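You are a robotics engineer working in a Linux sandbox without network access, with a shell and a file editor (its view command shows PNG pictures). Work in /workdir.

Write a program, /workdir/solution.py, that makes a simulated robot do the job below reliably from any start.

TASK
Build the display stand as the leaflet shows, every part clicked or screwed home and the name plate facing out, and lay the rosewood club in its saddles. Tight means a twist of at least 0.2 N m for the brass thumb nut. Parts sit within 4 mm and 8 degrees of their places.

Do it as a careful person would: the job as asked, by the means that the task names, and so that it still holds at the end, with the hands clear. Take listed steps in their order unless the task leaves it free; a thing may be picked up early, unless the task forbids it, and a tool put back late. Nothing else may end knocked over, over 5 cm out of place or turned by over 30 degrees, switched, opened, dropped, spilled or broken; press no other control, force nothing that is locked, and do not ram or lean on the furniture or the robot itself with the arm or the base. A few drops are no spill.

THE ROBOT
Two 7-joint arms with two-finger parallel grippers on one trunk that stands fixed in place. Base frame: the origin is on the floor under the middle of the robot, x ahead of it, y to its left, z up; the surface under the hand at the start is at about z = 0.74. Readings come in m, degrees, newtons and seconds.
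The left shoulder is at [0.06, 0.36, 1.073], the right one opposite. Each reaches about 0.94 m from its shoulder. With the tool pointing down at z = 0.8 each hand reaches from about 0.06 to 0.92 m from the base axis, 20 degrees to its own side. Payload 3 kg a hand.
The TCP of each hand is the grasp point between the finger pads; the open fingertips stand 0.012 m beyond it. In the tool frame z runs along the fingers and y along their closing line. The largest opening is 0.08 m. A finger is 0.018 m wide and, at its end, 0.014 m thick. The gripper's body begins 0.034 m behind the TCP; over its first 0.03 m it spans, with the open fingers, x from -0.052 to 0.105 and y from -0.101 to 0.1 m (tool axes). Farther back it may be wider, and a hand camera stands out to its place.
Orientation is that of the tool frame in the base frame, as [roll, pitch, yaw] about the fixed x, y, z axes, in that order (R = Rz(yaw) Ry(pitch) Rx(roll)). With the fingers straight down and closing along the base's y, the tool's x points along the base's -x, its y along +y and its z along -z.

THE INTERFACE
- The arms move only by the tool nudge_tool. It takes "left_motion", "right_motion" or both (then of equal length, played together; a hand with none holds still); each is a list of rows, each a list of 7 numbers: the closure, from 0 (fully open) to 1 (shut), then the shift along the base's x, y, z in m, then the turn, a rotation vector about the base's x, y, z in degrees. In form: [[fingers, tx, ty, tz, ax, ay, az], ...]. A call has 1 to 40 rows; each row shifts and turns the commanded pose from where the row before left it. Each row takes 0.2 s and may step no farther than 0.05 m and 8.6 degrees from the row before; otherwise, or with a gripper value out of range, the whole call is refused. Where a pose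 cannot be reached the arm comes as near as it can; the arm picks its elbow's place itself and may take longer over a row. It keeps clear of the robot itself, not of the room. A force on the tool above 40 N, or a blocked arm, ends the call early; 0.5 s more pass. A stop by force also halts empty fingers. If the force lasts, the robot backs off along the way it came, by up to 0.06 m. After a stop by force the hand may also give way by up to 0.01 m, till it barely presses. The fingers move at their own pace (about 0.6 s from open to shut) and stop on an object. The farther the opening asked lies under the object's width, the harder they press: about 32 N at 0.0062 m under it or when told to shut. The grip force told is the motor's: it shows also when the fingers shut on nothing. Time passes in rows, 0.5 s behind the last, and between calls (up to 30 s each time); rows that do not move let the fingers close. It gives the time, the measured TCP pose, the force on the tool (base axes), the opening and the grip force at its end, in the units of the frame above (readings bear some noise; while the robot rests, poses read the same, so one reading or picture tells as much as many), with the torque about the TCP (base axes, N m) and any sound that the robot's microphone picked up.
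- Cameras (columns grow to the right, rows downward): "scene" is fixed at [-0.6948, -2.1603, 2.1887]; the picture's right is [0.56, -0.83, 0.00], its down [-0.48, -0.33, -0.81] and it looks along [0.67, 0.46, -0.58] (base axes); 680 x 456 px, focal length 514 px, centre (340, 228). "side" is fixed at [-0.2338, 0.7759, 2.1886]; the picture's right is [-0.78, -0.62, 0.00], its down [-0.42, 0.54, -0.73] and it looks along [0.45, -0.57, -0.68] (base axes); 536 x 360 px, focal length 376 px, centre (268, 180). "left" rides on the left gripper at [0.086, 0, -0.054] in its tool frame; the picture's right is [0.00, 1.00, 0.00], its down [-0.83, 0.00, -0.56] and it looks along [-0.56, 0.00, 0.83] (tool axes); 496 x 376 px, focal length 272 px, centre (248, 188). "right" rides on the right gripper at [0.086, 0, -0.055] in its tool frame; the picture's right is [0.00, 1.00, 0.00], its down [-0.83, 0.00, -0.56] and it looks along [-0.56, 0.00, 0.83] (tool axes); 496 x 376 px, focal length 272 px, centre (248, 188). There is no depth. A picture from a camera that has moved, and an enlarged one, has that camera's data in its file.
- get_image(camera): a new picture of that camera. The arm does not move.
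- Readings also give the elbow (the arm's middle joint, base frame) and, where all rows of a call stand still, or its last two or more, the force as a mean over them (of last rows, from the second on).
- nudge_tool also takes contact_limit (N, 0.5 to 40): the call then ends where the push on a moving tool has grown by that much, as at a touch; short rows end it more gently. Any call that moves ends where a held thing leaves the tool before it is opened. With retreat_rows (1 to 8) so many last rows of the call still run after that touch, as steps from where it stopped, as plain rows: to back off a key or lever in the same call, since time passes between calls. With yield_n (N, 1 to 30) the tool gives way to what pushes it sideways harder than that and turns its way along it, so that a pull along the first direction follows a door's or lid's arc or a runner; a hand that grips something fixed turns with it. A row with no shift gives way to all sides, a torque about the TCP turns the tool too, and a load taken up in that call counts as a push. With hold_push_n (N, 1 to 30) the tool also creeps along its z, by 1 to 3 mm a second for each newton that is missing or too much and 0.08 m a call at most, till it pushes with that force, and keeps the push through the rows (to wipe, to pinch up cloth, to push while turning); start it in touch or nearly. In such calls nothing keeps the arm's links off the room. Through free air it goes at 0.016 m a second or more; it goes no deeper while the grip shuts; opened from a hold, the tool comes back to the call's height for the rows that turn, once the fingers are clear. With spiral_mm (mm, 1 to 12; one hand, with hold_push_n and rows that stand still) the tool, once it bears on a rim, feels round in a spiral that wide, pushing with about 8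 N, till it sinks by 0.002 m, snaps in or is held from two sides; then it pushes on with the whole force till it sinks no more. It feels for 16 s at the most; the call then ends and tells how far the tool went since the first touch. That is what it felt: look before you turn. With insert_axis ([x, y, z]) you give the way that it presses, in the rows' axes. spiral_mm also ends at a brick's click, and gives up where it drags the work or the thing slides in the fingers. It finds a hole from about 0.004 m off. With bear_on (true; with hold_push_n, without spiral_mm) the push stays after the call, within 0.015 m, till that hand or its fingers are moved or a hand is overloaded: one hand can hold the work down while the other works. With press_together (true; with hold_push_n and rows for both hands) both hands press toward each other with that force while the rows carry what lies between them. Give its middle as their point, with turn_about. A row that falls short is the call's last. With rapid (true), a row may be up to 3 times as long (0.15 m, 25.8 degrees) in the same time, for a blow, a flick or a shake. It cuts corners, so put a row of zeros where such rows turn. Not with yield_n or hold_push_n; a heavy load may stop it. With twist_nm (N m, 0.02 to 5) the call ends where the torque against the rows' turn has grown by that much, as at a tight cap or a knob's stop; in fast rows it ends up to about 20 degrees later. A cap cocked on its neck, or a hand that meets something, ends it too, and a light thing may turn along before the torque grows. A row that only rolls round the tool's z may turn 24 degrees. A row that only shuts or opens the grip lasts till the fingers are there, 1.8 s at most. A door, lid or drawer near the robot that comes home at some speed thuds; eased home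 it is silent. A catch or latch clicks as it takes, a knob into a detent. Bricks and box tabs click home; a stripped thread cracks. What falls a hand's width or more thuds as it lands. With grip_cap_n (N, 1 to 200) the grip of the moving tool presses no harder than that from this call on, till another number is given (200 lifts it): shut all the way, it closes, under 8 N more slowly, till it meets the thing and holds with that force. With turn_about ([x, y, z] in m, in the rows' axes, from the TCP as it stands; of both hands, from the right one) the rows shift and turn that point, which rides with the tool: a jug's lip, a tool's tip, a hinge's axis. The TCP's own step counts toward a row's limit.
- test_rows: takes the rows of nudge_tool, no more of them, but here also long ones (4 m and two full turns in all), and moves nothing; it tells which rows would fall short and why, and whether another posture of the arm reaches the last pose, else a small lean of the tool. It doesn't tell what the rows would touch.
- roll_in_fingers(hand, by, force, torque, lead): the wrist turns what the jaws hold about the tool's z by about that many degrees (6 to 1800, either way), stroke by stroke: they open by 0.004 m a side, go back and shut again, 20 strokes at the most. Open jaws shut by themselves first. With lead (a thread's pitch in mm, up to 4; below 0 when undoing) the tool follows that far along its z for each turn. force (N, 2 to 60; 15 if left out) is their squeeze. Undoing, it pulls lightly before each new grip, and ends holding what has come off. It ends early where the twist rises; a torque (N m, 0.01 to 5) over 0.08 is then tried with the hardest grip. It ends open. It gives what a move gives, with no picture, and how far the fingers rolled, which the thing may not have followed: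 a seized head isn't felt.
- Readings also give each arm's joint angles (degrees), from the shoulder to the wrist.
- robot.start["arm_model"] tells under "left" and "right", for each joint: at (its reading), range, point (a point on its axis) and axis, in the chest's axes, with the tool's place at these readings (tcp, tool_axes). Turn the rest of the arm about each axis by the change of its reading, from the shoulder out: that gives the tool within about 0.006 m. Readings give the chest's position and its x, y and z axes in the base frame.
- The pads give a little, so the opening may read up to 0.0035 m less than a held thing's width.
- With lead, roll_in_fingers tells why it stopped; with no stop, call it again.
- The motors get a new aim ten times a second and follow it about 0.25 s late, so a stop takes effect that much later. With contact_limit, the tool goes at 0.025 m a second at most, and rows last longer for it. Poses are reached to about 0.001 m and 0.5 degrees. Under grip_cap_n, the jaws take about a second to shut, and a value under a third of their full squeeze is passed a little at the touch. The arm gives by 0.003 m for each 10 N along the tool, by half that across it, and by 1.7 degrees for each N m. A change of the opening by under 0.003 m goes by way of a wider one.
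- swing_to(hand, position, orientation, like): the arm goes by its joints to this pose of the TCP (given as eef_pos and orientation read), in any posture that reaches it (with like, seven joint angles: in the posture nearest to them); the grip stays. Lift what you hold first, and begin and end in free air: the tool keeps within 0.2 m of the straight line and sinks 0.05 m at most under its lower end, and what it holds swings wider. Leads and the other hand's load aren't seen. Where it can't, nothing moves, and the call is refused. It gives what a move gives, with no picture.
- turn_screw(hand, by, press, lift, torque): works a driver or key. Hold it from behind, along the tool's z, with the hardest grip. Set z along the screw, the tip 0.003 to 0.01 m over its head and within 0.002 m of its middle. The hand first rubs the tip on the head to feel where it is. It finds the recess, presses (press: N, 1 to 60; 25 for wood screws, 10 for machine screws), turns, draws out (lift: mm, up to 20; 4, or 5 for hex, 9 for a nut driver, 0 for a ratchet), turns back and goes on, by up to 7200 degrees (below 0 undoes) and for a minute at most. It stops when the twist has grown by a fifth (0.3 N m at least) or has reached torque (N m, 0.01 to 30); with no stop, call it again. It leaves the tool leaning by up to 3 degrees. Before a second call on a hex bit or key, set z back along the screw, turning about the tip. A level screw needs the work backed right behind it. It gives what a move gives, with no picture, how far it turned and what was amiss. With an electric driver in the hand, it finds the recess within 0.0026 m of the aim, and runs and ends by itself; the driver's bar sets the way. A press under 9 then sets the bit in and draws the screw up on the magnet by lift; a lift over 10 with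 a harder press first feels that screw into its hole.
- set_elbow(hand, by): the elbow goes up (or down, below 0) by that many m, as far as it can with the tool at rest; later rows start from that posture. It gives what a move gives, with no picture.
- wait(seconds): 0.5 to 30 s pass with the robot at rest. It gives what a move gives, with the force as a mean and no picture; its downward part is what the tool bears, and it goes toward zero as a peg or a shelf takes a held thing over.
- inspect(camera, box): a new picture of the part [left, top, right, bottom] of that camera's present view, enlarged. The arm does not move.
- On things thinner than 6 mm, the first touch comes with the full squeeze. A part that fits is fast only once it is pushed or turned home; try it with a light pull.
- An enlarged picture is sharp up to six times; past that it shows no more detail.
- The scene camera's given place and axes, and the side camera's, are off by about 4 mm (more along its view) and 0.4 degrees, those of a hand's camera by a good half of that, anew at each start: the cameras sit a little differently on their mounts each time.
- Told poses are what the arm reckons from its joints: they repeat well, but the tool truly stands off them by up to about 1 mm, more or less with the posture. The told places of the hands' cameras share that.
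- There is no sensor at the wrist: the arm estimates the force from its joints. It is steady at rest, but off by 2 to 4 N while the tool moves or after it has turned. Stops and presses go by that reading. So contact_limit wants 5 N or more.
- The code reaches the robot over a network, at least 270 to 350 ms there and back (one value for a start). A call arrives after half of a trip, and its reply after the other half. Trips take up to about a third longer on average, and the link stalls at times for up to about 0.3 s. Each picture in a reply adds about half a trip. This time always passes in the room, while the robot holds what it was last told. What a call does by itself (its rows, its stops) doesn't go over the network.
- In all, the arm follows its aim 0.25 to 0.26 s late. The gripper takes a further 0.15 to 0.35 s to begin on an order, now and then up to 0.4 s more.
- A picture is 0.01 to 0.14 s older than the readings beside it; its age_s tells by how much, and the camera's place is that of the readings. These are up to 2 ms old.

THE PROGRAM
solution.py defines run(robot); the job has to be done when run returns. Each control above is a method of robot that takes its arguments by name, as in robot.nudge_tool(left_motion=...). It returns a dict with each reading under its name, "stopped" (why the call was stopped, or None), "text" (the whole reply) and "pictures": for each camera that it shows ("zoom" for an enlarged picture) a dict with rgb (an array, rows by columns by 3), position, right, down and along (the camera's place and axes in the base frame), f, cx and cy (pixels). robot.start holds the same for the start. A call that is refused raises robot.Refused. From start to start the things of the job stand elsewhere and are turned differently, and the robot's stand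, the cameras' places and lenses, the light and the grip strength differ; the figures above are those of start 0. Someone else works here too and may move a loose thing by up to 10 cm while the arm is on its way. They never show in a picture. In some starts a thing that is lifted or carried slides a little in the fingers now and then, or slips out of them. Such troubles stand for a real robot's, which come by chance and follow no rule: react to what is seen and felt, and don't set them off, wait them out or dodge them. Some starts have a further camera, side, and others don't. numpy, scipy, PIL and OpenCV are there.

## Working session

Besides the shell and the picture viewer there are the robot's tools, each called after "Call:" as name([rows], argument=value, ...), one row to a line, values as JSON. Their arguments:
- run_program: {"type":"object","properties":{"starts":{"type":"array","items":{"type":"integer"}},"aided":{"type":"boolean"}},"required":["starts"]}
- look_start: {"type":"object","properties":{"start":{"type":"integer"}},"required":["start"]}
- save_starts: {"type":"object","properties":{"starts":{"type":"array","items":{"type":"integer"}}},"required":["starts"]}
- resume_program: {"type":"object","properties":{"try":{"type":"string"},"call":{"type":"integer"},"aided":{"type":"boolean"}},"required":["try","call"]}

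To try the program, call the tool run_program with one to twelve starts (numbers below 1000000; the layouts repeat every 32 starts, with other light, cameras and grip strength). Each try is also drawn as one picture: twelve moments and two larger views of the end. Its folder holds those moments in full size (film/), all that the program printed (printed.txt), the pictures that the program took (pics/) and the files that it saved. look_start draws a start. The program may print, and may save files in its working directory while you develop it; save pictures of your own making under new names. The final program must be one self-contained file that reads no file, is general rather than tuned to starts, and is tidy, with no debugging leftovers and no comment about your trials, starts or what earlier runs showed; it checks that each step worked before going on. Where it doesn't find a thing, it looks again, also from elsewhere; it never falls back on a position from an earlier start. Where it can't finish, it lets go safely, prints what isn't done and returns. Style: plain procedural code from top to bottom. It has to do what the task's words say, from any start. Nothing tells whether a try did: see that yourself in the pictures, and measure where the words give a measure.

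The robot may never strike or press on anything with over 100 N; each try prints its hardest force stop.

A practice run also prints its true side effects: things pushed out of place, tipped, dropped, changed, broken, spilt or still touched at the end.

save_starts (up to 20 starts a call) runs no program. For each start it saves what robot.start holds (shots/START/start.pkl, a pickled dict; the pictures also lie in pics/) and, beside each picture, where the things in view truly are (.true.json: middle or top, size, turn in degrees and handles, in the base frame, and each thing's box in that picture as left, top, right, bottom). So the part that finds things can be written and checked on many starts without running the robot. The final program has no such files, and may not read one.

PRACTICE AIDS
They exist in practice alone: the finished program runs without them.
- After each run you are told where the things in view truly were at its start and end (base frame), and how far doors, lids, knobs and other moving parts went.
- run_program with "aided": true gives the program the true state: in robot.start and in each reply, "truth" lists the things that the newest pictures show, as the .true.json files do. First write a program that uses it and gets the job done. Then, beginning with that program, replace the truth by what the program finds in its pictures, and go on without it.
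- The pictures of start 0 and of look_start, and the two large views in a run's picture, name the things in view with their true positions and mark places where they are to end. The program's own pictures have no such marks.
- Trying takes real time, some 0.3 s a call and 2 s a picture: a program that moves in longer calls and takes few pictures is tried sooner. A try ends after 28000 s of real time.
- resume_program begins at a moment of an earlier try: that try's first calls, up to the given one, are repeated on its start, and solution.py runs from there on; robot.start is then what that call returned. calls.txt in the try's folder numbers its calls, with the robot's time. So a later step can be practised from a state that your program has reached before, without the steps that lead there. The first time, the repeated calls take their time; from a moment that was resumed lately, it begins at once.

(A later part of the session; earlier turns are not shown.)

```bash
cd /workdir && ls && wc -l src/*.py && ls runs | tail -20
```

```text
ba.py
build.py
cal31_left.npy
cal31_right.npy
chk.py
clubfit.py
dev.py
dims.py
e1.py
e2.py
e3.py
ed.py
fing.py
fing2.py
fingfit.pkl
fingpts.pkl
geo.py
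lib0.py
lint.py
m.png
m2.png
m3.png
map0.png
map1.png
maps.py
mc_1_137.pkl
mc_1_2.pkl
mc_1_21.pkl
mc_1_22.pkl
mc_1_31.pkl
mc_1_38.pkl
mc_1_53.pkl
mc_1_58.pkl
mc_1_62.pkl
mc_1_66.pkl
mc_1_75.pkl
mc_1_86.pkl
mkres.py
mon.txt
mont.py
n999_recognise.pkl
o1.txt
o2.txt
pics
pose.pkl
pose130.pkl
rows.pkl
rows32.pkl
rows33.pkl
rows38.pkl
rows43.pkl
runs
shots
sol.py
solution.py
src
src_v1
src_v2
src_v3
src_v4
src_v5
src_v6
src_v7
start0
t.py
t10.py
t11.py
t12.py
t13.py
t14.py
t15.py
t16.py
t17.py
t18.py
t19.py
t2.py
t20.py
t21.py
t22.py
t23.py
t24.py
t25.py
t26.py
t27.py
t28.py
t29.py
t3.py
t30.py
t31.py
t32.py
t33.py
t4.py
t5.py
t6.py
t7.py
t8.py
t9.py
t_mech.py
t_survey.py
tab.py
vis.py
x_club.py
x_drop.py
x_hand.py
x_hit.py
x_leaf.py
x_nut.py
x_nut2.py
x_pull.py
x_resume.py
x_watch.py
    67 src/a_frames.py
   318 src/b_shapes.py
   120 src/c_arms.py
   237 src/d_vision.py
   124 src/dev_tools.py
   358 src/e_finding.py
   371 src/f_planning.py
   218 src/g_looking.py
   414 src/h_steps.py
  2227 total
034_start163
034_start164
034_start165
034_start166
034_start167
034_start168
034_start169
035_start4
036_start4
037_start170
037_start171
037_start172
037_start173
037_start174
037_start175
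037_start176
037_start177
037_start178
037_start179
038_start172
```

```bash
cd /workdir && cat src/a_frames.py src/b_shapes.py src/c_arms.py
```

```text
"""Builds the display stand in the order of its leaflet and lays the club in its saddles.

Both hand cameras survey the table. Each part is then looked at closely, picked up (and passed to the other
hand by way of the table if one arm can't reach both of its places), sighted over its seat, pushed or screwed
home, and checked. Lengths are in m and angles in degrees, but the parts' shapes are given in mm.
"""
import itertools

import cv2
import numpy as np
from scipy.interpolate import CubicSpline
from scipy.spatial.transform import Rotation

MM = 0.001
UP = np.array([0.0, 0.0, 1.0])
HANDS = ('left', 'right')
SIDE = {'left': 1, 'right': -1}

cell = {}  # the robot, its last readings and all that is known about the table


# ---------------------------------------------------------------- frames

def frame(position=(0, 0, 0), rotation=np.eye(3)):
    pose = np.eye(4)
    pose[:3, :3], pose[:3, 3] = rotation, position
    return pose


def turn(axes, degrees):
    return Rotation.from_euler(axes, degrees, degrees=True).as_matrix()


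def inverse(pose):
    return np.linalg.inv(pose)


def carry_points(pose, points):
    return np.asarray(points) @ pose[:3, :3].T + pose[:3, 3]


def shifted(pose, offset):
    return frame(pose[:3, 3] + offset, pose[:3, :3])


def unit(vectors):
    return vectors / (np.linalg.norm(vectors, axis=-1, keepdims=True) + 1e-12)


def heading(vector):
    return np.degrees(np.arctan2(vector[1], vector[0]))


def wrap(degrees, period=360):
    return (degrees + period / 2) % period - period / 2


def lean(pose):
    return np.degrees(np.arccos(np.clip(pose[2, 2], -1, 1)))


def apart(pose, other):
    return np.linalg.norm(pose[:3, 3] - other[:3, 3])


def turn_between(pose, other):
    return Rotation.from_matrix(other[:3, :3] @ pose[:3, :3].T).as_rotvec(degrees=True)
# ---------------------------------------------------------------- shapes
# An edge point is a row of: place, tangent, the normals of its two faces, radius of its rounding.
# A solid is a row of: centre, half sizes, radius of its upright corners, radius added all round.

def line(start, end, face_a, face_b, rounding=0.0, spacing=1.5):
    start, end = np.array(start, float), np.array(end, float)
    length = np.linalg.norm(end - start)
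    count = int(np.clip(length / spacing, 3, 14 + length / 12))
    share = 0.5 + (np.arange(count) - (count - 1) / 2) / count * (1 - min(0.25, 1.5 / length))
    rest = np.r_[unit(end - start), face_a, face_b, rounding * MM]
    return np.c_[(start + share[:, None] * (end - start)) * MM, np.tile(rest, (count, 1))]


def rim(x, y, z, width, depth, up=1, side=1, rounding=0.0):
    """A level rectangle between a face that looks up or down and walls that look outward (side 1) or hide (0)."""
    corners = [(x + a * (width / 2 - rounding), y + b * (depth / 2 - rounding), z - up * rounding)
               for a, b in ((-1, -1), (1, -1), (1, 1), (-1, 1))]
    walls = [(0, -side, 0), (side, 0, 0), (0, side, 0), (-side, 0, 0)]
    return np.vstack([line(corners[i], corners[(i + 1) % 4], (0, 0, up), walls[i], rounding) for i in range(4)])


def posts(x, y, low, high, width, depth, rounding=0.0):
    """The four upright edges of a block; with a rounding of half its width, the outline of a cylinder."""
    spots = [(a, b, x + a * (width / 2 - rounding), y + b * (depth / 2 - rounding)) for a in (-1, 1) for b in (-1, 1)]
    return np.vstack([line((u, v, low), (u, v, high), (a, 0, 0), (0, b, 0), rounding) for a, b, u, v in spots])


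def ring(x, y, z, radius, up=1, side=1):
    angles = np.linspace(0, 2 * np.pi, int(16 + 2.4 * radius), endpoint=False)
    cos, sin, nil = np.cos(angles), np.sin(angles), np.zeros_like(angles)
    places = np.c_[x + radius * cos, y + radius * sin, z + nil] * MM
    return np.c_[places, -sin, cos, nil, nil, nil, up + nil, side * cos, side * sin, nil, nil]


def cylinder(low, high, radius):
    return [ring(0, 0, high, radius), ring(0, 0, low, radius, -1),
            posts(0, 0, low, high, 2 * radius, 2 * radius, radius)]


def tube(places, tangents, radii):
    """The outline of a round body, from points on its spine."""
    level = unit(np.cross(tangents, UP))
    upper = np.cross(level, tangents)
    return np.vstack([np.c_[places * MM, tangents, a * level, b * upper, radii * MM] for a in (-1, 1) for b in (-1, 1)])


def ball(x, y, z, radius):
    angles = np.linspace(0, np.pi, 24, endpoint=False)
    return tube(np.tile([x, y, z], (24, 1)), np.c_[np.cos(angles), np.sin(angles), 0 * angles], np.full(24, radius))


def block(x, y, low, high, width, depth, corner=0.0):
    return np.array([x, y, (low + high) / 2, width / 2, depth / 2, (high - low) / 2, corner, 0]) * MM


def drum(x, y, low, high, radius):
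    return block(x, y, low, high, 2 * radius, 2 * radius, radius)


def bead(x, y, z, radius):
    return np.array([x, y, z, 0, 0, 0, 0, radius]) * MM


def distance_to(solids, points):
    """The signed distance from each point to the nearest of the solids."""
    x, y, z = (np.abs(points[..., None, i] - solids[:, i]) - solids[:, 3 + i] for i in range(3))
    x, y = x + solids[:, 6], y + solids[:, 6]
    across = np.hypot(np.maximum(x, 0), np.maximum(y, 0)) + np.minimum(np.maximum(x, y), 0) - solids[:, 6]
    outside = np.hypot(np.maximum(across, 0), np.maximum(z, 0))
    return (outside + np.minimum(np.maximum(across, z), 0) - solids[:, 7]).min(-1)


def spots(xs, ys, zs):
    return np.array(list(itertools.product(xs, ys, zs)), float) * MM


def round_spots(radius, z):
    return ring(0, 0, z, radius)[::3, :3]


def skin(low, high, spacing):
    """Points all over the faces of a box."""
    points = spots(*(np.linspace(a, b, int(np.ceil((b - a) / spacing)) + 1) for a, b in zip(low, high)))
    return points[((points == points.min(0)) | (points == points.max(0))).any(1)]


def shape(edges, solids, stuff, marks, period, **facts):
    """marks are points that show the colour of its stuff; period is the least turn that leaves it the same.

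    Further facts: floors are the heights above the table at which it may stand; widths tell how thick it is for each
    yaw of the hand; handles are where it is held when upright, and waists and cheeks where it is held as it lies;
    steady is the lean from which it falls back on its foot; rolls are the turns about its length with which a long
    part may come to rest; tenon is how far it can sink into a hole; a lathe part is round; one that clicks does so
    when home.
    """
    solids = np.array(solids)
    extent = solids[:, 3:6] + solids[:, 7:]
    bounds = np.array([(solids[:, :3] - extent).min(0), (solids[:, :3] + extent).max(0)])
    return dict(dict(floors=(0, 4), steady=0, tenon=0, lathe=False, clicks=False, cheeks=[]), edges=np.vstack(edges),
                solids=solids, bounds=bounds, stuff=stuff, marks=marks, period=period, **facts)


def plinth_shape():
    edges = [rim(0, 0, 0, 458, 128), rim(0, 0, -24, 470, 140, -1), rim(0, -44, 0, 111.2, 7.2, 1, 0),
             rim(-175, 12, 0, 12.8, 18.8, 1, 0), rim(175, 12, 0, 20.8, 28.8, 1, 0)]
    solids = [block(0, 0, -24, 0, 458, 128), block(0, 0, -24, -12, 470, 140)]
    for side in (-1, 1):
        edges += [ring(110 * side, -42, 0, 4.4, 1, 0), ring(85 * side, 12, 24.2, 2.95),
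                  posts(85 * side, 12, 1, 16, 8, 8, 4)]
        solids += [drum(85 * side, 12, 0, 24, 3.7)]
    return shape(edges, solids, 'walnut', spots((-210, -140, 140, 210), (-50, 0, 50), (0,)), 360, floors=(24,))


def leaflet_shape():
    edges = [line((-210, -96, 3), (210, -96, 3), (0, -0.9, 0.45), UP)]
    edges += [line((x, -96, 3), (x, 38, 265), (0, -0.9, 0.45), UP) for x in (-210, 210)]
    edges += [line((x, -86, 1), (x, 0, 1), UP, UP) for x in (-210, 210)]
    solids = [block(0, 0.255 * (z + 12), z, z + 12, 418, 192 - 0.51 * (z + 12)) for z in range(0, 264, 12)]
    marks = np.vstack([spots(range(-200, 201, 25), (y,), (z,)) for y, z in ((-93, 9), (-86, 22))])
    return shape(edges, solids, 'paper', marks, 360, floors=(0,))


def tray_shape(width, depth, edges, fittings):
    walls = [block(a * (width - 4) / 2, 0, 0, 12.5, 4, depth) for a in (-1, 1)]
    walls += [block(0, a * (depth - 4) / 2, 0, 12.5, width, 4) for a in (-1, 1)]
    return shape([rim(0, 0, 12, width, depth), rim(0, 0, 0, width, depth, -1)] + edges,
                 [block(0, 0, 0, 4, width, depth)] + walls + fittings,
                 'plastic', spots((-70, 0, 70), (-145, -80, -20, 40, 90, 148), (4,)), 360, floors=(0,))


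def brass_tray_shape():
    sockets = (-3, -135), (52, -122)
    fittings = [drum(52, y, 0, 18, 3) for y in (124, 62, 0, -60)] + [drum(x, y, 0, 15, 9) for x, y in sockets]
    fittings += [block(-42, y, 0, 11, 64, 8) for y in (-41, 89)]
    return tray_shape(180, 330, [ring(x, y, 15, r) for x, y in sockets for r in (4.6, 9)], fittings)


def pillar_tray_shape():
    fittings = [(-45, 116, 32, 39), (42, 116, 40, 49), (0, -115, 130, 20)]
    return tray_shape(170, 320, [rim(x, y, 16, width, depth) for x, y, width, depth in fittings],
                      [block(x, y, 0, 16, width, depth) for x, y, width, depth in fittings])


def panel_shape():
    edges = [rim(0, 0, 8, 230, 52), rim(0, 0, 0, 230, 52, -1), ring(0, 0, 8, 18.5, 1, 0),
             ring(-85, 0, 8, 4.4, 1, 0), ring(85, 0, 8, 4.4, 1, 0)]
    marks = spots((-105, -60, -35, 35, 60, 105), (-12, 12), (8,))
    return shape(edges, [block(0, 0, 0, 8, 230, 52)], 'red leather', marks, 180, floors=(0, 11), steady=20,
                 widths={0: 52}, handles=[(x, 0, 13.5) for x in (0, 35, -35)],
                 waists=[(x, 0, 4) for x in (0, 35, -35, 70, -70)], rolls=np.arange(-45, 46, 22.5))


def washer_shape():
    edges = cylinder(0, 8, 18) + [ring(0, 0, 9, 5, 1, 0), ring(0, 0, 0, 5, -1, 0)]
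    return shape(edges, [drum(0, 0, 0, 8, 18), drum(0, 0, 0, 8.8, 6)], 'silver', round_spots(11, 8.7), 0, lathe=True,
                 steady=40, widths={0: 36}, handles=[(0, 0, 12.7)], waists=[(0, 0, 4)])


def nut_shape():
    edges = cylinder(0.25, 13.25, 13.5) + [ring(0, 0, 0, 4.05, -1, 0)]
    return shape(edges, [drum(0, 0, 0, 13, 13.3), drum(0, 0, 13, 16, 6)], 'brass', round_spots(8, 16), 0, lathe=True,
                 steady=40, widths={0: 27}, handles=[(0, 0, 14)], waists=[(0, 0, 6.5)])


def token_shape():
    digits = [(-7.9, 1.35, -0.8, 1.35), (-7.9, 1.35, -8.5, -4.7), (-7, -8.9, -2.5, -8.9), (0.3, -9, 8.4, -9),
              (8.4, -9, 8.4, -6.2), (1.8, 1.2, 6.5, 1.3), (8.2, -0.8, 8.1, -2.8), (7.6, -3.8, 4.8, -6.1),
              (4.2, -2.6, 0.8, -6)]
    edges = cylinder(1, 21, 18) + [ring(0, 0, 22, 17), ring(0, 0, 0, 17, -1, 0)]
    edges += [line((a, b, 22), (c, d, 22), UP, UP, spacing=0.9) for a, b, c, d in digits]
    return shape(edges, [drum(0, 0, 1, 21, 18), drum(0, 0, 0, 22, 17)], 'pale wood', round_spots(15, 22), 360,
                 lathe=True, steady=30, widths=dict.fromkeys(range(0, 360, 20), 36), handles=[(0, 0, 21.5)],
                 waists=[(0, 0, 11)])


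def plate_shape():
    field = [(-52, -3, 15), (52, -3, 15), (52, -3, 37), (-52, -3, 37)]
    edges = [rim(0, 0, 40, 110, 6), posts(0, 0, 1, 40, 110, 6), rim(0, 0, 0, 110, 6, -1)]
    edges += [line(field[i - 1], field[i], (0, -1, 0), (0, -1, 0), spacing=4) for i in range(4)]
    return shape(edges, [block(0, 0, 0, 40, 110, 6)], 'brass', spots(range(-50, 51, 10), (0,), (40,)), 360, tenon=12,
                 widths={0: 6, 180: 6}, handles=[(x, 0, z) for z in (34, 43) for x in (0, -35, 35)],
                 waists=[(x, 0, 20) for x in (0, -25, 25, -47, 47)], rolls=np.arange(0, 360, 22.5))


def concho_shape():
    edges = cylinder(10, 18.75, 14) + [ring(0, 0, 24, 4.65), posts(0, 0, 1, 9, 8, 8, 4), ring(0, 0, 1, 4, -1),
                                       ring(0, 0, 0, 3, -1, 0)]
    solids = [drum(0, 0, 0, 10, 3.6), drum(0, 0, 10, 18.75, 14), drum(0, 0, 18, 21, 9.5), bead(0, 0, 23, 4.2)]
    return shape(edges, solids, 'turquoise', round_spots(1.5, 27), 0, lathe=True, clicks=True, steady=40,
                 tenon=10, widths={0: 28}, handles=[(0, 0, 24)], waists=[(0, 0, 14.4)])


def pillar_shape(width, depth, tenon_width, tenon_depth):
    edges = [rim(0, 0, 74, tenon_width - 2.4, tenon_depth - 2.4), rim(0, 0, 73, tenon_width, tenon_depth),
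             posts(0, 0, 67, 73, tenon_width, tenon_depth), rim(0, 0, 66.5, tenon_width, tenon_depth, 1, 0),
             rim(0, 0, 66.5, width, depth, 1, 1, 2), posts(0, 0, 14, 64, width, depth, 2),
             rim(0, 0, 11.5, width, depth, -1, 1, 2), posts(0, 0, 1, 11.5, tenon_width, tenon_depth),
             rim(0, 0, 0.5, tenon_width, tenon_depth, -1)]
    solids = [block(0, 0, 12, 66, width - 0.6, depth - 0.6, 2), block(0, 0, 0, 73, tenon_width, tenon_depth)]
    marks = np.vstack([spots((-width / 2, width / 2), (0,), (25, 50)), spots((0,), (-depth / 2, depth / 2), (25, 50))])
    return shape(edges, solids, 'walnut', marks, 180, clicks=True, tenon=11.5, widths={0: depth, 90: width},
                 handles=[(0, 0, 55), (0, 0, 64)], waists=[(0, 0, z) for z in (39, 57, 21)])


def saddle_shape(width, depth, mortise_width, mortise_depth):
    edges = [rim(0, 0, 10, width, depth, 0), posts(0, 0, 0, 10, width, depth), rim(0, 0, 0, width, depth, -1),
             rim(0, 0, 14, width, depth, 1, 1, 1), rim(0, 0, 0, mortise_width, mortise_depth, -1, 0)]
    solids = [block(0, 0, 0, 13.5, width - 0.6, depth - 0.6)]
    for y in (3.5 - depth / 2, depth / 2 - 3.5):
        edges += [rim(0, y, 25, width, 7, 1, 1, 2), posts(0, y, 15, 23, width, 7, 2)]
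        solids += [block(0, y, 13, 24.4, width - 0.6, 6.4)]
    marks = spots((-width / 4, width / 4), (-depth / 5, 0, depth / 5), (14,))
    widths = {0: depth, 90: width} if depth < 70 else {90: width}
    return shape(edges, solids, 'tan leather', marks, 180, clicks=True, steady=30, widths=widths,
                 handles=[(0, 0, 13), (0, 0, 17)], waists=[(0, y * depth, z) for y in (-0.3, 0.3, 0) for z in (7, 12)],
                 cheeks=[(0, y, 20) for y in (3.5 - depth / 2, depth / 2 - 3.5)])


def club_shape():
    knots = np.array([[-238, 9, 13, 11.7], [-200, 9.2, 13.2, 10.7], [-150, 9.6, 13.4, 10.9], [-75, 11, 13.9, 11.6],
                      [0, 14.1, 14.5, 12.5], [60, 17.6, 15.2, 13.8], [110, 21.6, 16, 15.5], [150, 23, 18.1, 18.8],
                      [185, 23.1, 21.2, 22], [210, 20.3, 25.7, 22.5]])
    spline, stations = CubicSpline(knots[:, 0], knots), np.linspace(-238, 205, 45)
    spine = spline(stations)
    edges = [tube(spine[:, :3], unit(spline(stations, 1)[:, :3]), spine[:, 3]), ball(217.5, -12.6, 34.3, 33.1)]
    solids = [bead(*point) for point in spine] + [bead(217.5, -12.6, 34.3, 33.1)]
    marks = (spine[:, :3] + spine[:, 3:] * UP)[::3] * MM
    return shape(edges, solids, 'rosewood', marks, 360, floors=(0, 92), steady=20, widths={0: 33, 180: 33},
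                 handles=[(85, 19.6, 16)], waists=[(85, 19.6, 16)], rolls=[*range(-45, 46, 15), *range(-177, -116, 15)])


SHAPES = {
    'plinth': plinth_shape(), 'leaflet': leaflet_shape(),
    'brass tray': brass_tray_shape(), 'pillar tray': pillar_tray_shape(),
    'panel': panel_shape(), 'washer': washer_shape(), 'nut': nut_shape(), 'token': token_shape(),
    'plate': plate_shape(), 'concho': concho_shape(), 'club': club_shape(),
    'slim pillar': pillar_shape(24, 30, 12, 18), 'stout pillar': pillar_shape(32, 40, 20, 28),
    'small saddle': saddle_shape(30, 58, 12.8, 18.8), 'large saddle': saddle_shape(56, 96, 20.8, 28.8),
}

# The range of each stuff's colour: red less green and green less blue, as shares of their sum, and brightness.
COLOURS = {
    'table top': ((0.0, 0.17), (0.06, 0.22), (80, 255)),
    'walnut': ((0.05, 0.30), (0.0, 0.18), (25, 170)),
    'paper': ((-0.03, 0.07), (-0.04, 0.035), (110, 255)),
    'plastic': ((-0.04, 0.06), (-0.06, 0.05), (30, 170)),
    'rosewood': ((0.08, 0.40), (-0.02, 0.12), (30, 170)),
    'red leather': ((0.22, 0.55), (-0.03, 0.12), (40, 190)),
    'brass': ((0.01, 0.25), (0.08, 0.28), (60, 240)),
    'silver': ((-0.02, 0.13), (-0.05, 0.05), (80, 255)),
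    'pale wood': ((0.01, 0.20), (0.03, 0.15), (70, 245)),
    'turquoise': ((-0.22, -0.03), (-0.04, 0.08), (80, 245)),
    'tan leather': ((0.06, 0.26), (0.08, 0.20), (70, 220)),
}

# The leaflet's steps: the part, where its foot ends up (mm from the middle of the plinth's top, x to the right
# and y to the back), and how far above that it first meets its stud, hole or tenon.
STEPS = [
    ('panel', (0, 12, 0), 24.5),
    ('washer', (85, 12, 8), 16.5), ('washer', (-85, 12, 8), 16.5),
    ('nut', (85, 12, 17), 8.7), ('nut', (-85, 12, 17), 8.7),
    ('token', (0, 12, 0), 8),
    ('plate', (0, -44, -12), 12),
    ('concho', (110, -42, -10), 10), ('concho', (-110, -42, -10), 10),
    ('slim pillar', (-175, 12, -11.5), 11.5), ('stout pillar', (175, 12, -11.5), 11.5),
    ('small saddle', (-175, 12, 55), 7.5), ('large saddle', (175, 12, 55), 7.5),
    ('club', (-23.2, 8.5, 68), 11),
]


def make_thing(kind, pose):
    """Later marks: a held part has its hand, its width there and its pose in that hand; a fast one can't be lifted."""
    return dict(kind=kind, model=SHAPES[kind], pose=pose, fast=False)


def things_of(kind):
    return [thing for thing in cell['things'] if thing['kind'] == kind]


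def others_than(*things):
    return [other for other in cell['things'] if not any(other is thing for thing in things)]


def corners(thing, margin=0.0):
    low, high = thing['model']['bounds']
    return carry_points(thing['pose'], list(itertools.product(*zip(low - margin, high + margin))))


def middle(thing):
    return corners(thing).mean(0)


def span(model):
    return np.ptp(model['bounds'], axis=0).max()


def body_points(model, spacing=6):
    points = spots(*(np.linspace(a, b, int((b - a) / spacing) + 2) for a, b in model['bounds'].T / MM))
    return points[distance_to(model['solids'], points) < 0.001]


def at_rest(model, rotation):
    """The pose in which the shape, so turned, has its middle over the origin and its lowest point at height 0."""
    solids, upward = model['solids'], rotation[2]
    reach = (np.abs(upward) * (solids[:, 3:6] - solids[:, 6:7] * (1, 1, 0))).sum(1)
    reach += solids[:, 6] * np.hypot(*upward[:2]) + solids[:, 7]
    return frame((*-(rotation @ model['bounds'].mean(0))[:2], (reach - solids[:, :3] @ upward).max()), rotation)


def distance_from(things, points, limit=0.03):
    """The signed distance from each point to the nearest of the things, or the limit if that is less."""
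    nearest = np.full(len(points), limit)
    for thing in things:
        local, (low, high) = carry_points(inverse(thing['pose']), points), thing['model']['bounds']
        near = np.all((local > low - limit) & (local < high + limit), axis=1)
        if near.any():
            nearest[near] = np.minimum(nearest[near], distance_to(thing['model']['solids'], local[near]))
    return nearest
# ---------------------------------------------------------------- the arms

FINGERS_DOWN = np.diag([-1.0, 1.0, -1.0])
WIDEST = 0.08
WRIST_MIDDLE = -45


def tool_pose(position, yaw, pitch=0.0, roll=0.0):
    """Fingers down; at yaw 0 the camera is on the robot's side, and a pitch tips the fingers away from it."""
    tilt = Rotation.from_rotvec([roll, -pitch, 0], degrees=True).as_matrix()
    return frame(position, turn('z', yaw) @ tilt @ FINGERS_DOWN)


def yaw_at(hand, pose, wrist):
    return heading(pose[:3, 3] - cell['shoulder'][hand]) + wrist * SIDE[hand]


def tool_angles(hand, pose, wrist=WRIST_MIDDLE):
    """Yaw, pitch and roll, with the yaw counted within the turn that keeps the last joint nearest to wrist."""
    rotation = pose[:3, :3] @ FINGERS_DOWN
    yaw = heading((rotation[0, 0] + rotation[1, 1], rotation[1, 0] - rotation[0, 1]))
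    roll, pitch, _ = Rotation.from_matrix(turn('z', -yaw) @ rotation).as_rotvec(degrees=True)
    expected = yaw_at(hand, pose, wrist)
    return np.array([expected + wrap(yaw - expected), -pitch, roll])


def reading(hand, name):
    return np.array(cell['reading'][f'{hand}_{name}'])


def tool(hand):
    return frame(reading(hand, 'eef_pos'), turn('xyz', reading(hand, 'orientation')))


def finger_gap(hand):
    return float(reading(hand, 'finger_gap'))


def closure(hand):
    return float(1 - cell['opening'][hand] / WIDEST)


def command(name, **arguments):
    cell['reading'] = reply = getattr(cell['robot'], name)(**arguments)
    trace(name, arguments, reply)  # DEV
    cell['clicks'] += any(line.startswith('heard') and 'snap' in line for line in reply['text'].splitlines())
    for thing in cell['things']:
        if 'held' in thing:
            thing['pose'] = tool(thing['hand']) @ thing['held']
    return reply


def rows_through(hand, goals, pace, turn_pace=8):
    rows, last = [], tool(hand)
    start = np.r_[last[:3, 3], tool_angles(hand, last, reading(hand, 'joint angles')[6])]
    for goal in goals:
        change = np.r_[goal[:3, 3], tool_angles(hand, goal)] - start
        count = int(max(np.linalg.norm(change[:3]) / pace, np.abs(change[3:]).sum() / turn_pace)) + 1
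        for step in range(1, count + 1):
            between = start + change * step / count
            pose = tool_pose(between[:3], *between[3:])
            rows.append([closure(hand), *(pose[:3, 3] - last[:3, 3]), *turn_between(last, pose)])
            last = pose
        start = start + change
    return np.array(rows).tolist()


def still_rows(hand, count):
    return [[closure(hand), 0, 0, 0, 0, 0, 0]] * count


def nudge(hand, rows, **options):
    return command('nudge_tool', **{f'{hand}_motion': rows}, **options)


def move(hand, *goals, pace=0.04, settle=2, **options):
    """Takes the tool through the goals in straight lines; tells whether it came to the last of them."""
    rows = rows_through(hand, goals, pace) + still_rows(hand, settle)
    for first in range(0, len(rows), 40):
        if nudge(hand, rows[first:first + 40], **options)['stopped']:
            return False
    return apart(tool(hand), goals[-1]) < 0.004 and np.linalg.norm(turn_between(tool(hand), goals[-1])) < 3


def can_follow(hand, goals):
    for pace in (0.05, 0.08, 0.12, 0.2, 0.4):
        rows = rows_through(hand, goals, pace, 250 * pace)
        if len(rows) <= 40:
            text = cell['robot'].test_rows(**{f'{hand}_motion': rows})['text']  # DEV
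            if 'every row is in reach' not in text: print('    test', hand, len(rows), text[:260])  # DEV
            return 'every row is in reach' in text  # DEV
            return 'every row is in reach' in cell['robot'].test_rows(**{f'{hand}_motion': rows})['text']
    return False


def ask_gap(hand, gap):
    """Sets the opening that the next rows will ask for."""
    cell['opening'][hand] = min(gap, WIDEST)


def set_gap(hand, gap):
    ask_gap(hand, gap)
    nudge(hand, still_rows(hand, 1))
    return finger_gap(hand)


def reach_margin(hand, pose):
    """How far, in m, the wrist is from the nearer bound of the shell that it can move in."""
    along, shoulder = pose[:3, 2], cell['shoulder'][hand]
    flange = pose[:3, 3] - 0.207 * along
    inward = shoulder - flange
    stretch = np.linalg.norm(flange + 0.088 * unit(inward - along * (inward @ along)) - shoulder)
    return min(0.712 - stretch, stretch - 0.228)


def arm_ease(hand, pose):
    """1 where the arm takes the pose with ease, 0 at its limits."""
    wrist = abs(tool_angles(hand, pose)[0] - yaw_at(hand, pose, WRIST_MIDDLE))
    camera = np.linalg.norm((carry_points(pose, (0.105, 0, -0.09)) - cell['shoulder'][hand])[:2])
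    return min(reach_margin(hand, pose) / 0.025, (160 - wrist) / 25, (camera - 0.19) / 0.04, 1 - wrist / 3000)
```

```bash
cd /workdir && cat src/d_vision.py
```

```text
# ---------------------------------------------------------------- pictures, and fitting shapes to them

FOOTPRINT = np.array([(x, y, z) for x in (-1, 1) for y in (-1, 1) for z in (-1, 1)])


def finger_edges(gap):
    """The sharp edges of both fingertips that a hand's own camera sees, in the tool frame."""
    ends = [((8.88, 9.51, 8.42), (9.09, 9.41, -5.66)), ((9.6, 8.07, -5.7), (-8.36, 8.06, -5.76)),
            ((10.58, 1.4, 8.36), (8.32, 8.95, 10.55)), ((-8.37, 0.15, -5.35), (-8.54, 6.98, -5.46)),
            ((8.68, 14.44, 8.33), (8.9, 14.43, -5.18))]
    edges = np.vstack([line(start, end, (1, 0, 0), (0, 0, -1), spacing=0.7) for start, end in ends])
    edges[:, 1] += gap / 2
    return np.vstack([edges, edges * np.r_[1, -1, 1, 1, -1, np.ones(8)]])


def finger_mask(view, gap):
    """True where the hand's own fingers don't hide the room."""
    mask = np.ones(view['image'].shape[:2], np.uint8)
    for side in (-1, 1):
        tip = FOOTPRINT * (10.5, 8, 9.5) + (0.5, 7.3, 2.5)
        shank = np.vstack([FOOTPRINT * (10, 4, 1) + (0, 11, -6), FOOTPRINT * (13, 13, 1) + (0, 24, -46)])
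        for box in (tip, shank):
            pixels = project(view, carry_points(view['tool'], (box * MM + (0, gap / 2, 0)) * (1, side, 1)))
            cv2.fillConvexPoly(mask, cv2.convexHull(pixels.astype(np.int32)), 0)
    return mask > 0


def make_view(hand, picture, tool_now, gap):
    image = cv2.GaussianBlur(picture['rgb'].astype(np.float32), (0, 0), 0.8)
    view = dict(image=image, tool=tool_now, pose=tool_now @ cell['mount'][hand], f=picture['f'],
                centre=np.array([picture['cx'], picture['cy']]), gap=gap)
    view['clear'] = finger_mask(view, gap)
    return view


def take_view(hand, around=None):
    """A picture from a hand's camera, enlarged so that it just holds the given points if there are any."""
    if around is None:
        picture = cell['robot'].get_image(camera=hand)['pictures'][hand]
    else:
        f, size = cell['lens'][hand]
        pixels = project(dict(pose=tool(hand) @ cell['mount'][hand], f=f, centre=size / 2), around)
        low, high = np.clip(pixels.min(0), 0, size), np.clip(pixels.max(0), 0, size)
        half = size / 2 * max(((high - low) / size).max(), 0.2)
        middle = np.clip((low + high) / 2, half, size - half)
        box = np.r_[middle - half, middle + half].round().astype(int).tolist()
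        picture = cell['robot'].inspect(camera=hand, box=box)['pictures']['zoom']
    view = make_view(hand, picture, tool(hand), finger_gap(hand))
    keep(view, picture, hand)  # DEV
    return view


def project(view, points):
    seen = (np.asarray(points) - view['pose'][:3, 3]) @ view['pose'][:3, :3]
    return view['centre'] + view['f'] * seen[..., :2] / np.maximum(seen[..., 2:], 1e-3)


def sample(image, pixels):
    """The image's values at an array of rows of pixel places."""
    spots = np.clip(pixels - 0.5, -1e4, 1e4).astype(np.float32)
    return cv2.remap(image, spots[..., 0], spots[..., 1], cv2.INTER_LINEAR, borderMode=cv2.BORDER_REPLICATE)


def in_view(view, pixels, margin=3):
    height, width = view['clear'].shape
    inside = np.all((pixels > margin) & (pixels < np.array([width, height]) - margin), axis=-1)
    columns, rows = np.clip(pixels, 0, (width - 1, height - 1)).astype(int).transpose(-1, *range(pixels.ndim - 1))
    return inside & view['clear'][rows, columns]


def hidden_by(model, points, eye):
    """Which points have the shape between them and the eye, all given in the shape's own frame."""
    rays = unit(eye - points) + 1e-9
    crossings = (model['bounds'][:, None] - points) / rays
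    enter = np.maximum(crossings.min(0).max(1), 0.0015)
    leave = np.minimum(crossings.max(0).min(1), np.linalg.norm(eye - points, axis=1))
    hidden = enter < leave
    if hidden.any():
        probes = points[hidden] + rays[hidden] * np.geomspace(enter[hidden], leave[hidden], 18)[..., None]
        hidden[hidden] = distance_to(model['solids'], probes).min(0) < -0.0003
    return hidden


def outline(model, pose, eye):
    """The places and tangents, in the shape's own frame, of its edges that show from eye."""
    eye, edges = carry_points(inverse(pose), eye), model['edges']
    rays, rounding = unit(eye - edges[:, :3]), edges[:, 12:]
    face_a, face_b = (edges[:, 6:9] * rays).sum(1), (edges[:, 9:12] * rays).sum(1)
    outward = unit(np.cross(edges[:, 3:6], rays))
    outward *= np.sign((outward * (edges[:, 6:9] + edges[:, 9:12])).sum(1, keepdims=True))
    distance = np.linalg.norm(eye - edges[:, :3], axis=1, keepdims=True)
    places = edges[:, :3] + outward * rounding / np.sqrt(np.maximum(1 - (rounding / distance) ** 2, 0.1))
    shown = np.where(rounding[:, 0] > 0, face_a * face_b < 0, np.maximum(face_a, face_b) > 0.1)
    shown &= np.abs((edges[:, 3:6] * rays).sum(1)) < 0.95
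    places, tangents = places[shown], edges[shown, 3:6]
    free = ~hidden_by(model, places, eye)
    return places[free], tangents[free]


def in_sight(view, points, others):
    """Which points are in the picture, and neither behind the fingers nor behind one of the other things."""
    free = in_view(view, project(view, points))
    for other in others:
        into = inverse(other['pose'])
        eye = carry_points(into, view['pose'][:3, 3])
        free[free] = ~hidden_by(other['model'], carry_points(into, points[free]), eye)
    return free


def visible_edges(thing, view, others):
    places, tangents = outline(thing['model'], thing['pose'], view['pose'][:3, 3])
    free = in_sight(view, carry_points(thing['pose'], places), others)
    return places[free], tangents[free]


def search_edges(view, points, tangents, reach):
    """Seeks the likeliest step in colour across each edge point, up to reach (m) to each side.

    Gives the gap to it in m at the point's depth, how that gap changes as the point moves, and the step's strength.
    """
    pixels = project(view, points)
    along = unit(project(view, points + 1e-4 * tangents) - pixels)
    across = np.c_[-along[:, 1], along[:, 0]]
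    seen = (points - view['pose'][:3, 3]) @ view['pose'][:3, :3]
    scale = view['f'] / seen[:, 2]
    span = max(reach * np.median(scale), 1.5)
    steps = np.arange(-np.ceil(span) - 1, np.ceil(span) + 1.1, 0.5)
    lines = pixels[:, None] + steps[:, None] * across[:, None]
    profile = sum(sample(view['image'], lines + shift * along[:, None]) for shift in (-1.5, 0, 1.5)) / 3
    slope = np.linalg.norm(profile[:, 2:] - profile[:, :-2], axis=2) / np.sqrt(profile[:, 1:-1].mean(2) / 128 + 0.15)
    before, middle, after, steps = slope[:, :-2], slope[:, 1:-1], slope[:, 2:], steps[2:-2]
    merit = np.sqrt(middle) * ((middle >= before) & (middle >= after)) * np.exp(-(steps / span) ** 2)
    best = np.arange(len(points)), merit.argmax(1)
    bend = np.minimum(before[best] - 2 * middle[best] + after[best], -1e-6)
    found = steps[best[1]] + 0.5 * np.clip(0.5 * (before[best] - after[best]) / bend, -1, 1)
    gradient = np.c_[across, -(across * seen[:, :2]).sum(1) / seen[:, 2]] @ view['pose'][:3, :3].T
    return found / scale, gradient, middle[best] * (merit[best] > 0), scale


def draw_onto(pose, shown, doubt, reaches):
    """Draws a pose onto the edges in the pictures; gives it with the share of the edges that were found.

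    shown lists (view, places, tangents). doubt tells how far the pose may be off: along its own axes in mm,
    and about them in degrees. reaches are the search widths of the rounds, in mm.
    """
    shown = [entry for entry in shown if len(entry[1]) > 5]
    if not shown:
        return pose, 0.0
    doubt, moved = np.r_[np.array(doubt[:3]) * MM, np.radians(doubt[3:])], np.zeros(6)
    for reach in reaches:
        gaps, slopes, strengths, blurs = [], [], [], []
        for view, places, tangents in shown:
            gap, gradient, strength, scale = search_edges(
                view, carry_points(pose, places), tangents @ pose[:3, :3].T, reach * MM)
            gradient = gradient @ pose[:3, :3]
            gaps.append(gap)
            slopes.append(np.c_[gradient, np.cross(places, gradient)])
            strengths.append(strength)
            blurs.append(np.hypot(0.5 / scale, 0.15 * MM))
        gaps, slopes, strengths, blurs = map(np.concatenate, (gaps, slopes, strengths, blurs))
        trust, spread = np.clip((strengths - 2) / 8, 0, 1), np.maximum(blurs, 0.25 * reach * MM)
        step = np.zeros(6)
        for _ in range(5):
            weights = 0.2 * trust / (spread ** 2 + (gaps - slopes @ step) ** 2)
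            step = np.linalg.solve(slopes.T * weights @ slopes + np.diag(doubt ** -2),
                                   slopes.T * weights @ gaps - moved * doubt ** -2)
        moved += step
        pose = pose @ frame(step[:3], Rotation.from_rotvec(step[3:]).as_matrix())
    return pose, float(np.mean(trust * np.exp(-0.5 * ((gaps - slopes @ step) / (1.3 * blurs)) ** 2)))


def fit(thing, views, others, doubt, reaches=(4, 2.5, 1.5, 1), nudges=()):
    """The pose near the thing's own that suits the views best, and the share of its edges that show there.

    nudges are further poses to begin from, given in the thing's own frame.
    """
    def shown_at(pose):
        return [(view, *visible_edges(dict(thing, pose=pose), view, others)) for view in views]

    shown, fits = shown_at(thing['pose']), []
    for start in [thing['pose']] + [thing['pose'] @ nudge for nudge in nudges]:
        turned = np.linalg.norm(turn_between(thing['pose'], start)) > 10
        fits.append(draw_onto(start, shown_at(start) if turned else shown, doubt, reaches))
    return max(fits, key=lambda found: found[1])


def edge_count(thing, views, others):
    return sum(len(visible_edges(thing, view, others)[0]) for view in views)


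def tint_error(colours, stuff):
    """How far each colour lies outside the range of a stuff; 1 is far."""
    (red, green, blue), (low, high) = np.moveaxis(colours, -1, 0), np.transpose(COLOURS[stuff])
    total = red + green + blue + 1
    seen = np.stack([(red - green) / total, (green - blue) / total, total / 3], -1)
    cell['seen'] = seen  # DEV
    return (np.maximum(np.maximum(low - seen, seen - high), 0) / (0.05, 0.05, 50)).sum(-1)


def colour_error(thing, views, others):
    points, colours = carry_points(thing['pose'], thing['model']['marks']), []
    for view in views:
        free = in_sight(view, points, [thing] + others)
        colours += list(sample(view['image'], project(view, points)[None])[0][free])
    return float(tint_error(np.median(colours, axis=0), thing['model']['stuff'])) if colours else 0.5


def corrected_mount(mount, views):
    """The camera's true place on its hand, going by where the fingers show in close views."""
    into, shown = inverse(mount), []
    for view in views:
        edges = finger_edges(view['gap'])
        own = dict(view, pose=np.eye(4), clear=np.ones_like(view['clear']))
        places = carry_points(into, edges[:, :3])
        inside = in_view(own, project(own, places), margin=25)
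        shown.append((own, places[inside], edges[inside, 3:6] @ into[:3, :3].T))
    starts = itertools.product((-2.5, 0, 2.5), (-2.5, 0, 2.5), (-4, 0, 4))
    fits = [draw_onto(frame(np.array(start) * MM), shown, (3, 3, 3, 0.25, 0.25, 0.25), (2, 1.2, 0.8, 0.5, 0.4))
            for start in starts]
    error, share = max(fits, key=lambda found: found[1])
    return mount @ inverse(error), share


def calibrate(hand):
    start = cell['robot'].start
    picture = start['pictures'][hand]
    told = frame(picture['position'], np.transpose([picture['right'], picture['down'], picture['along']]))
    cell['mount'][hand] = inverse(frame(start[f'{hand}_eef_pos'], turn('xyz', start[f'{hand}_orientation']))) @ told
    cell['lens'][hand] = picture['f'], np.array(picture['rgb'].shape[1::-1], float)
    views = []
    for gap, sides in ((0.016, [(-1, 1)]), (WIDEST, [(-1,), (1,)])):
        gap = set_gap(hand, gap)
        tip = FOOTPRINT * 0.015 + (0, gap / 2 + 0.007, 0.003)
        for group in sides:
            views.append(take_view(hand, carry_points(tool(hand), np.vstack([tip * (1, side, 1) for side in group]))))
    cell['mount'][hand], share = corrected_mount(cell['mount'][hand], views)
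    return share
```

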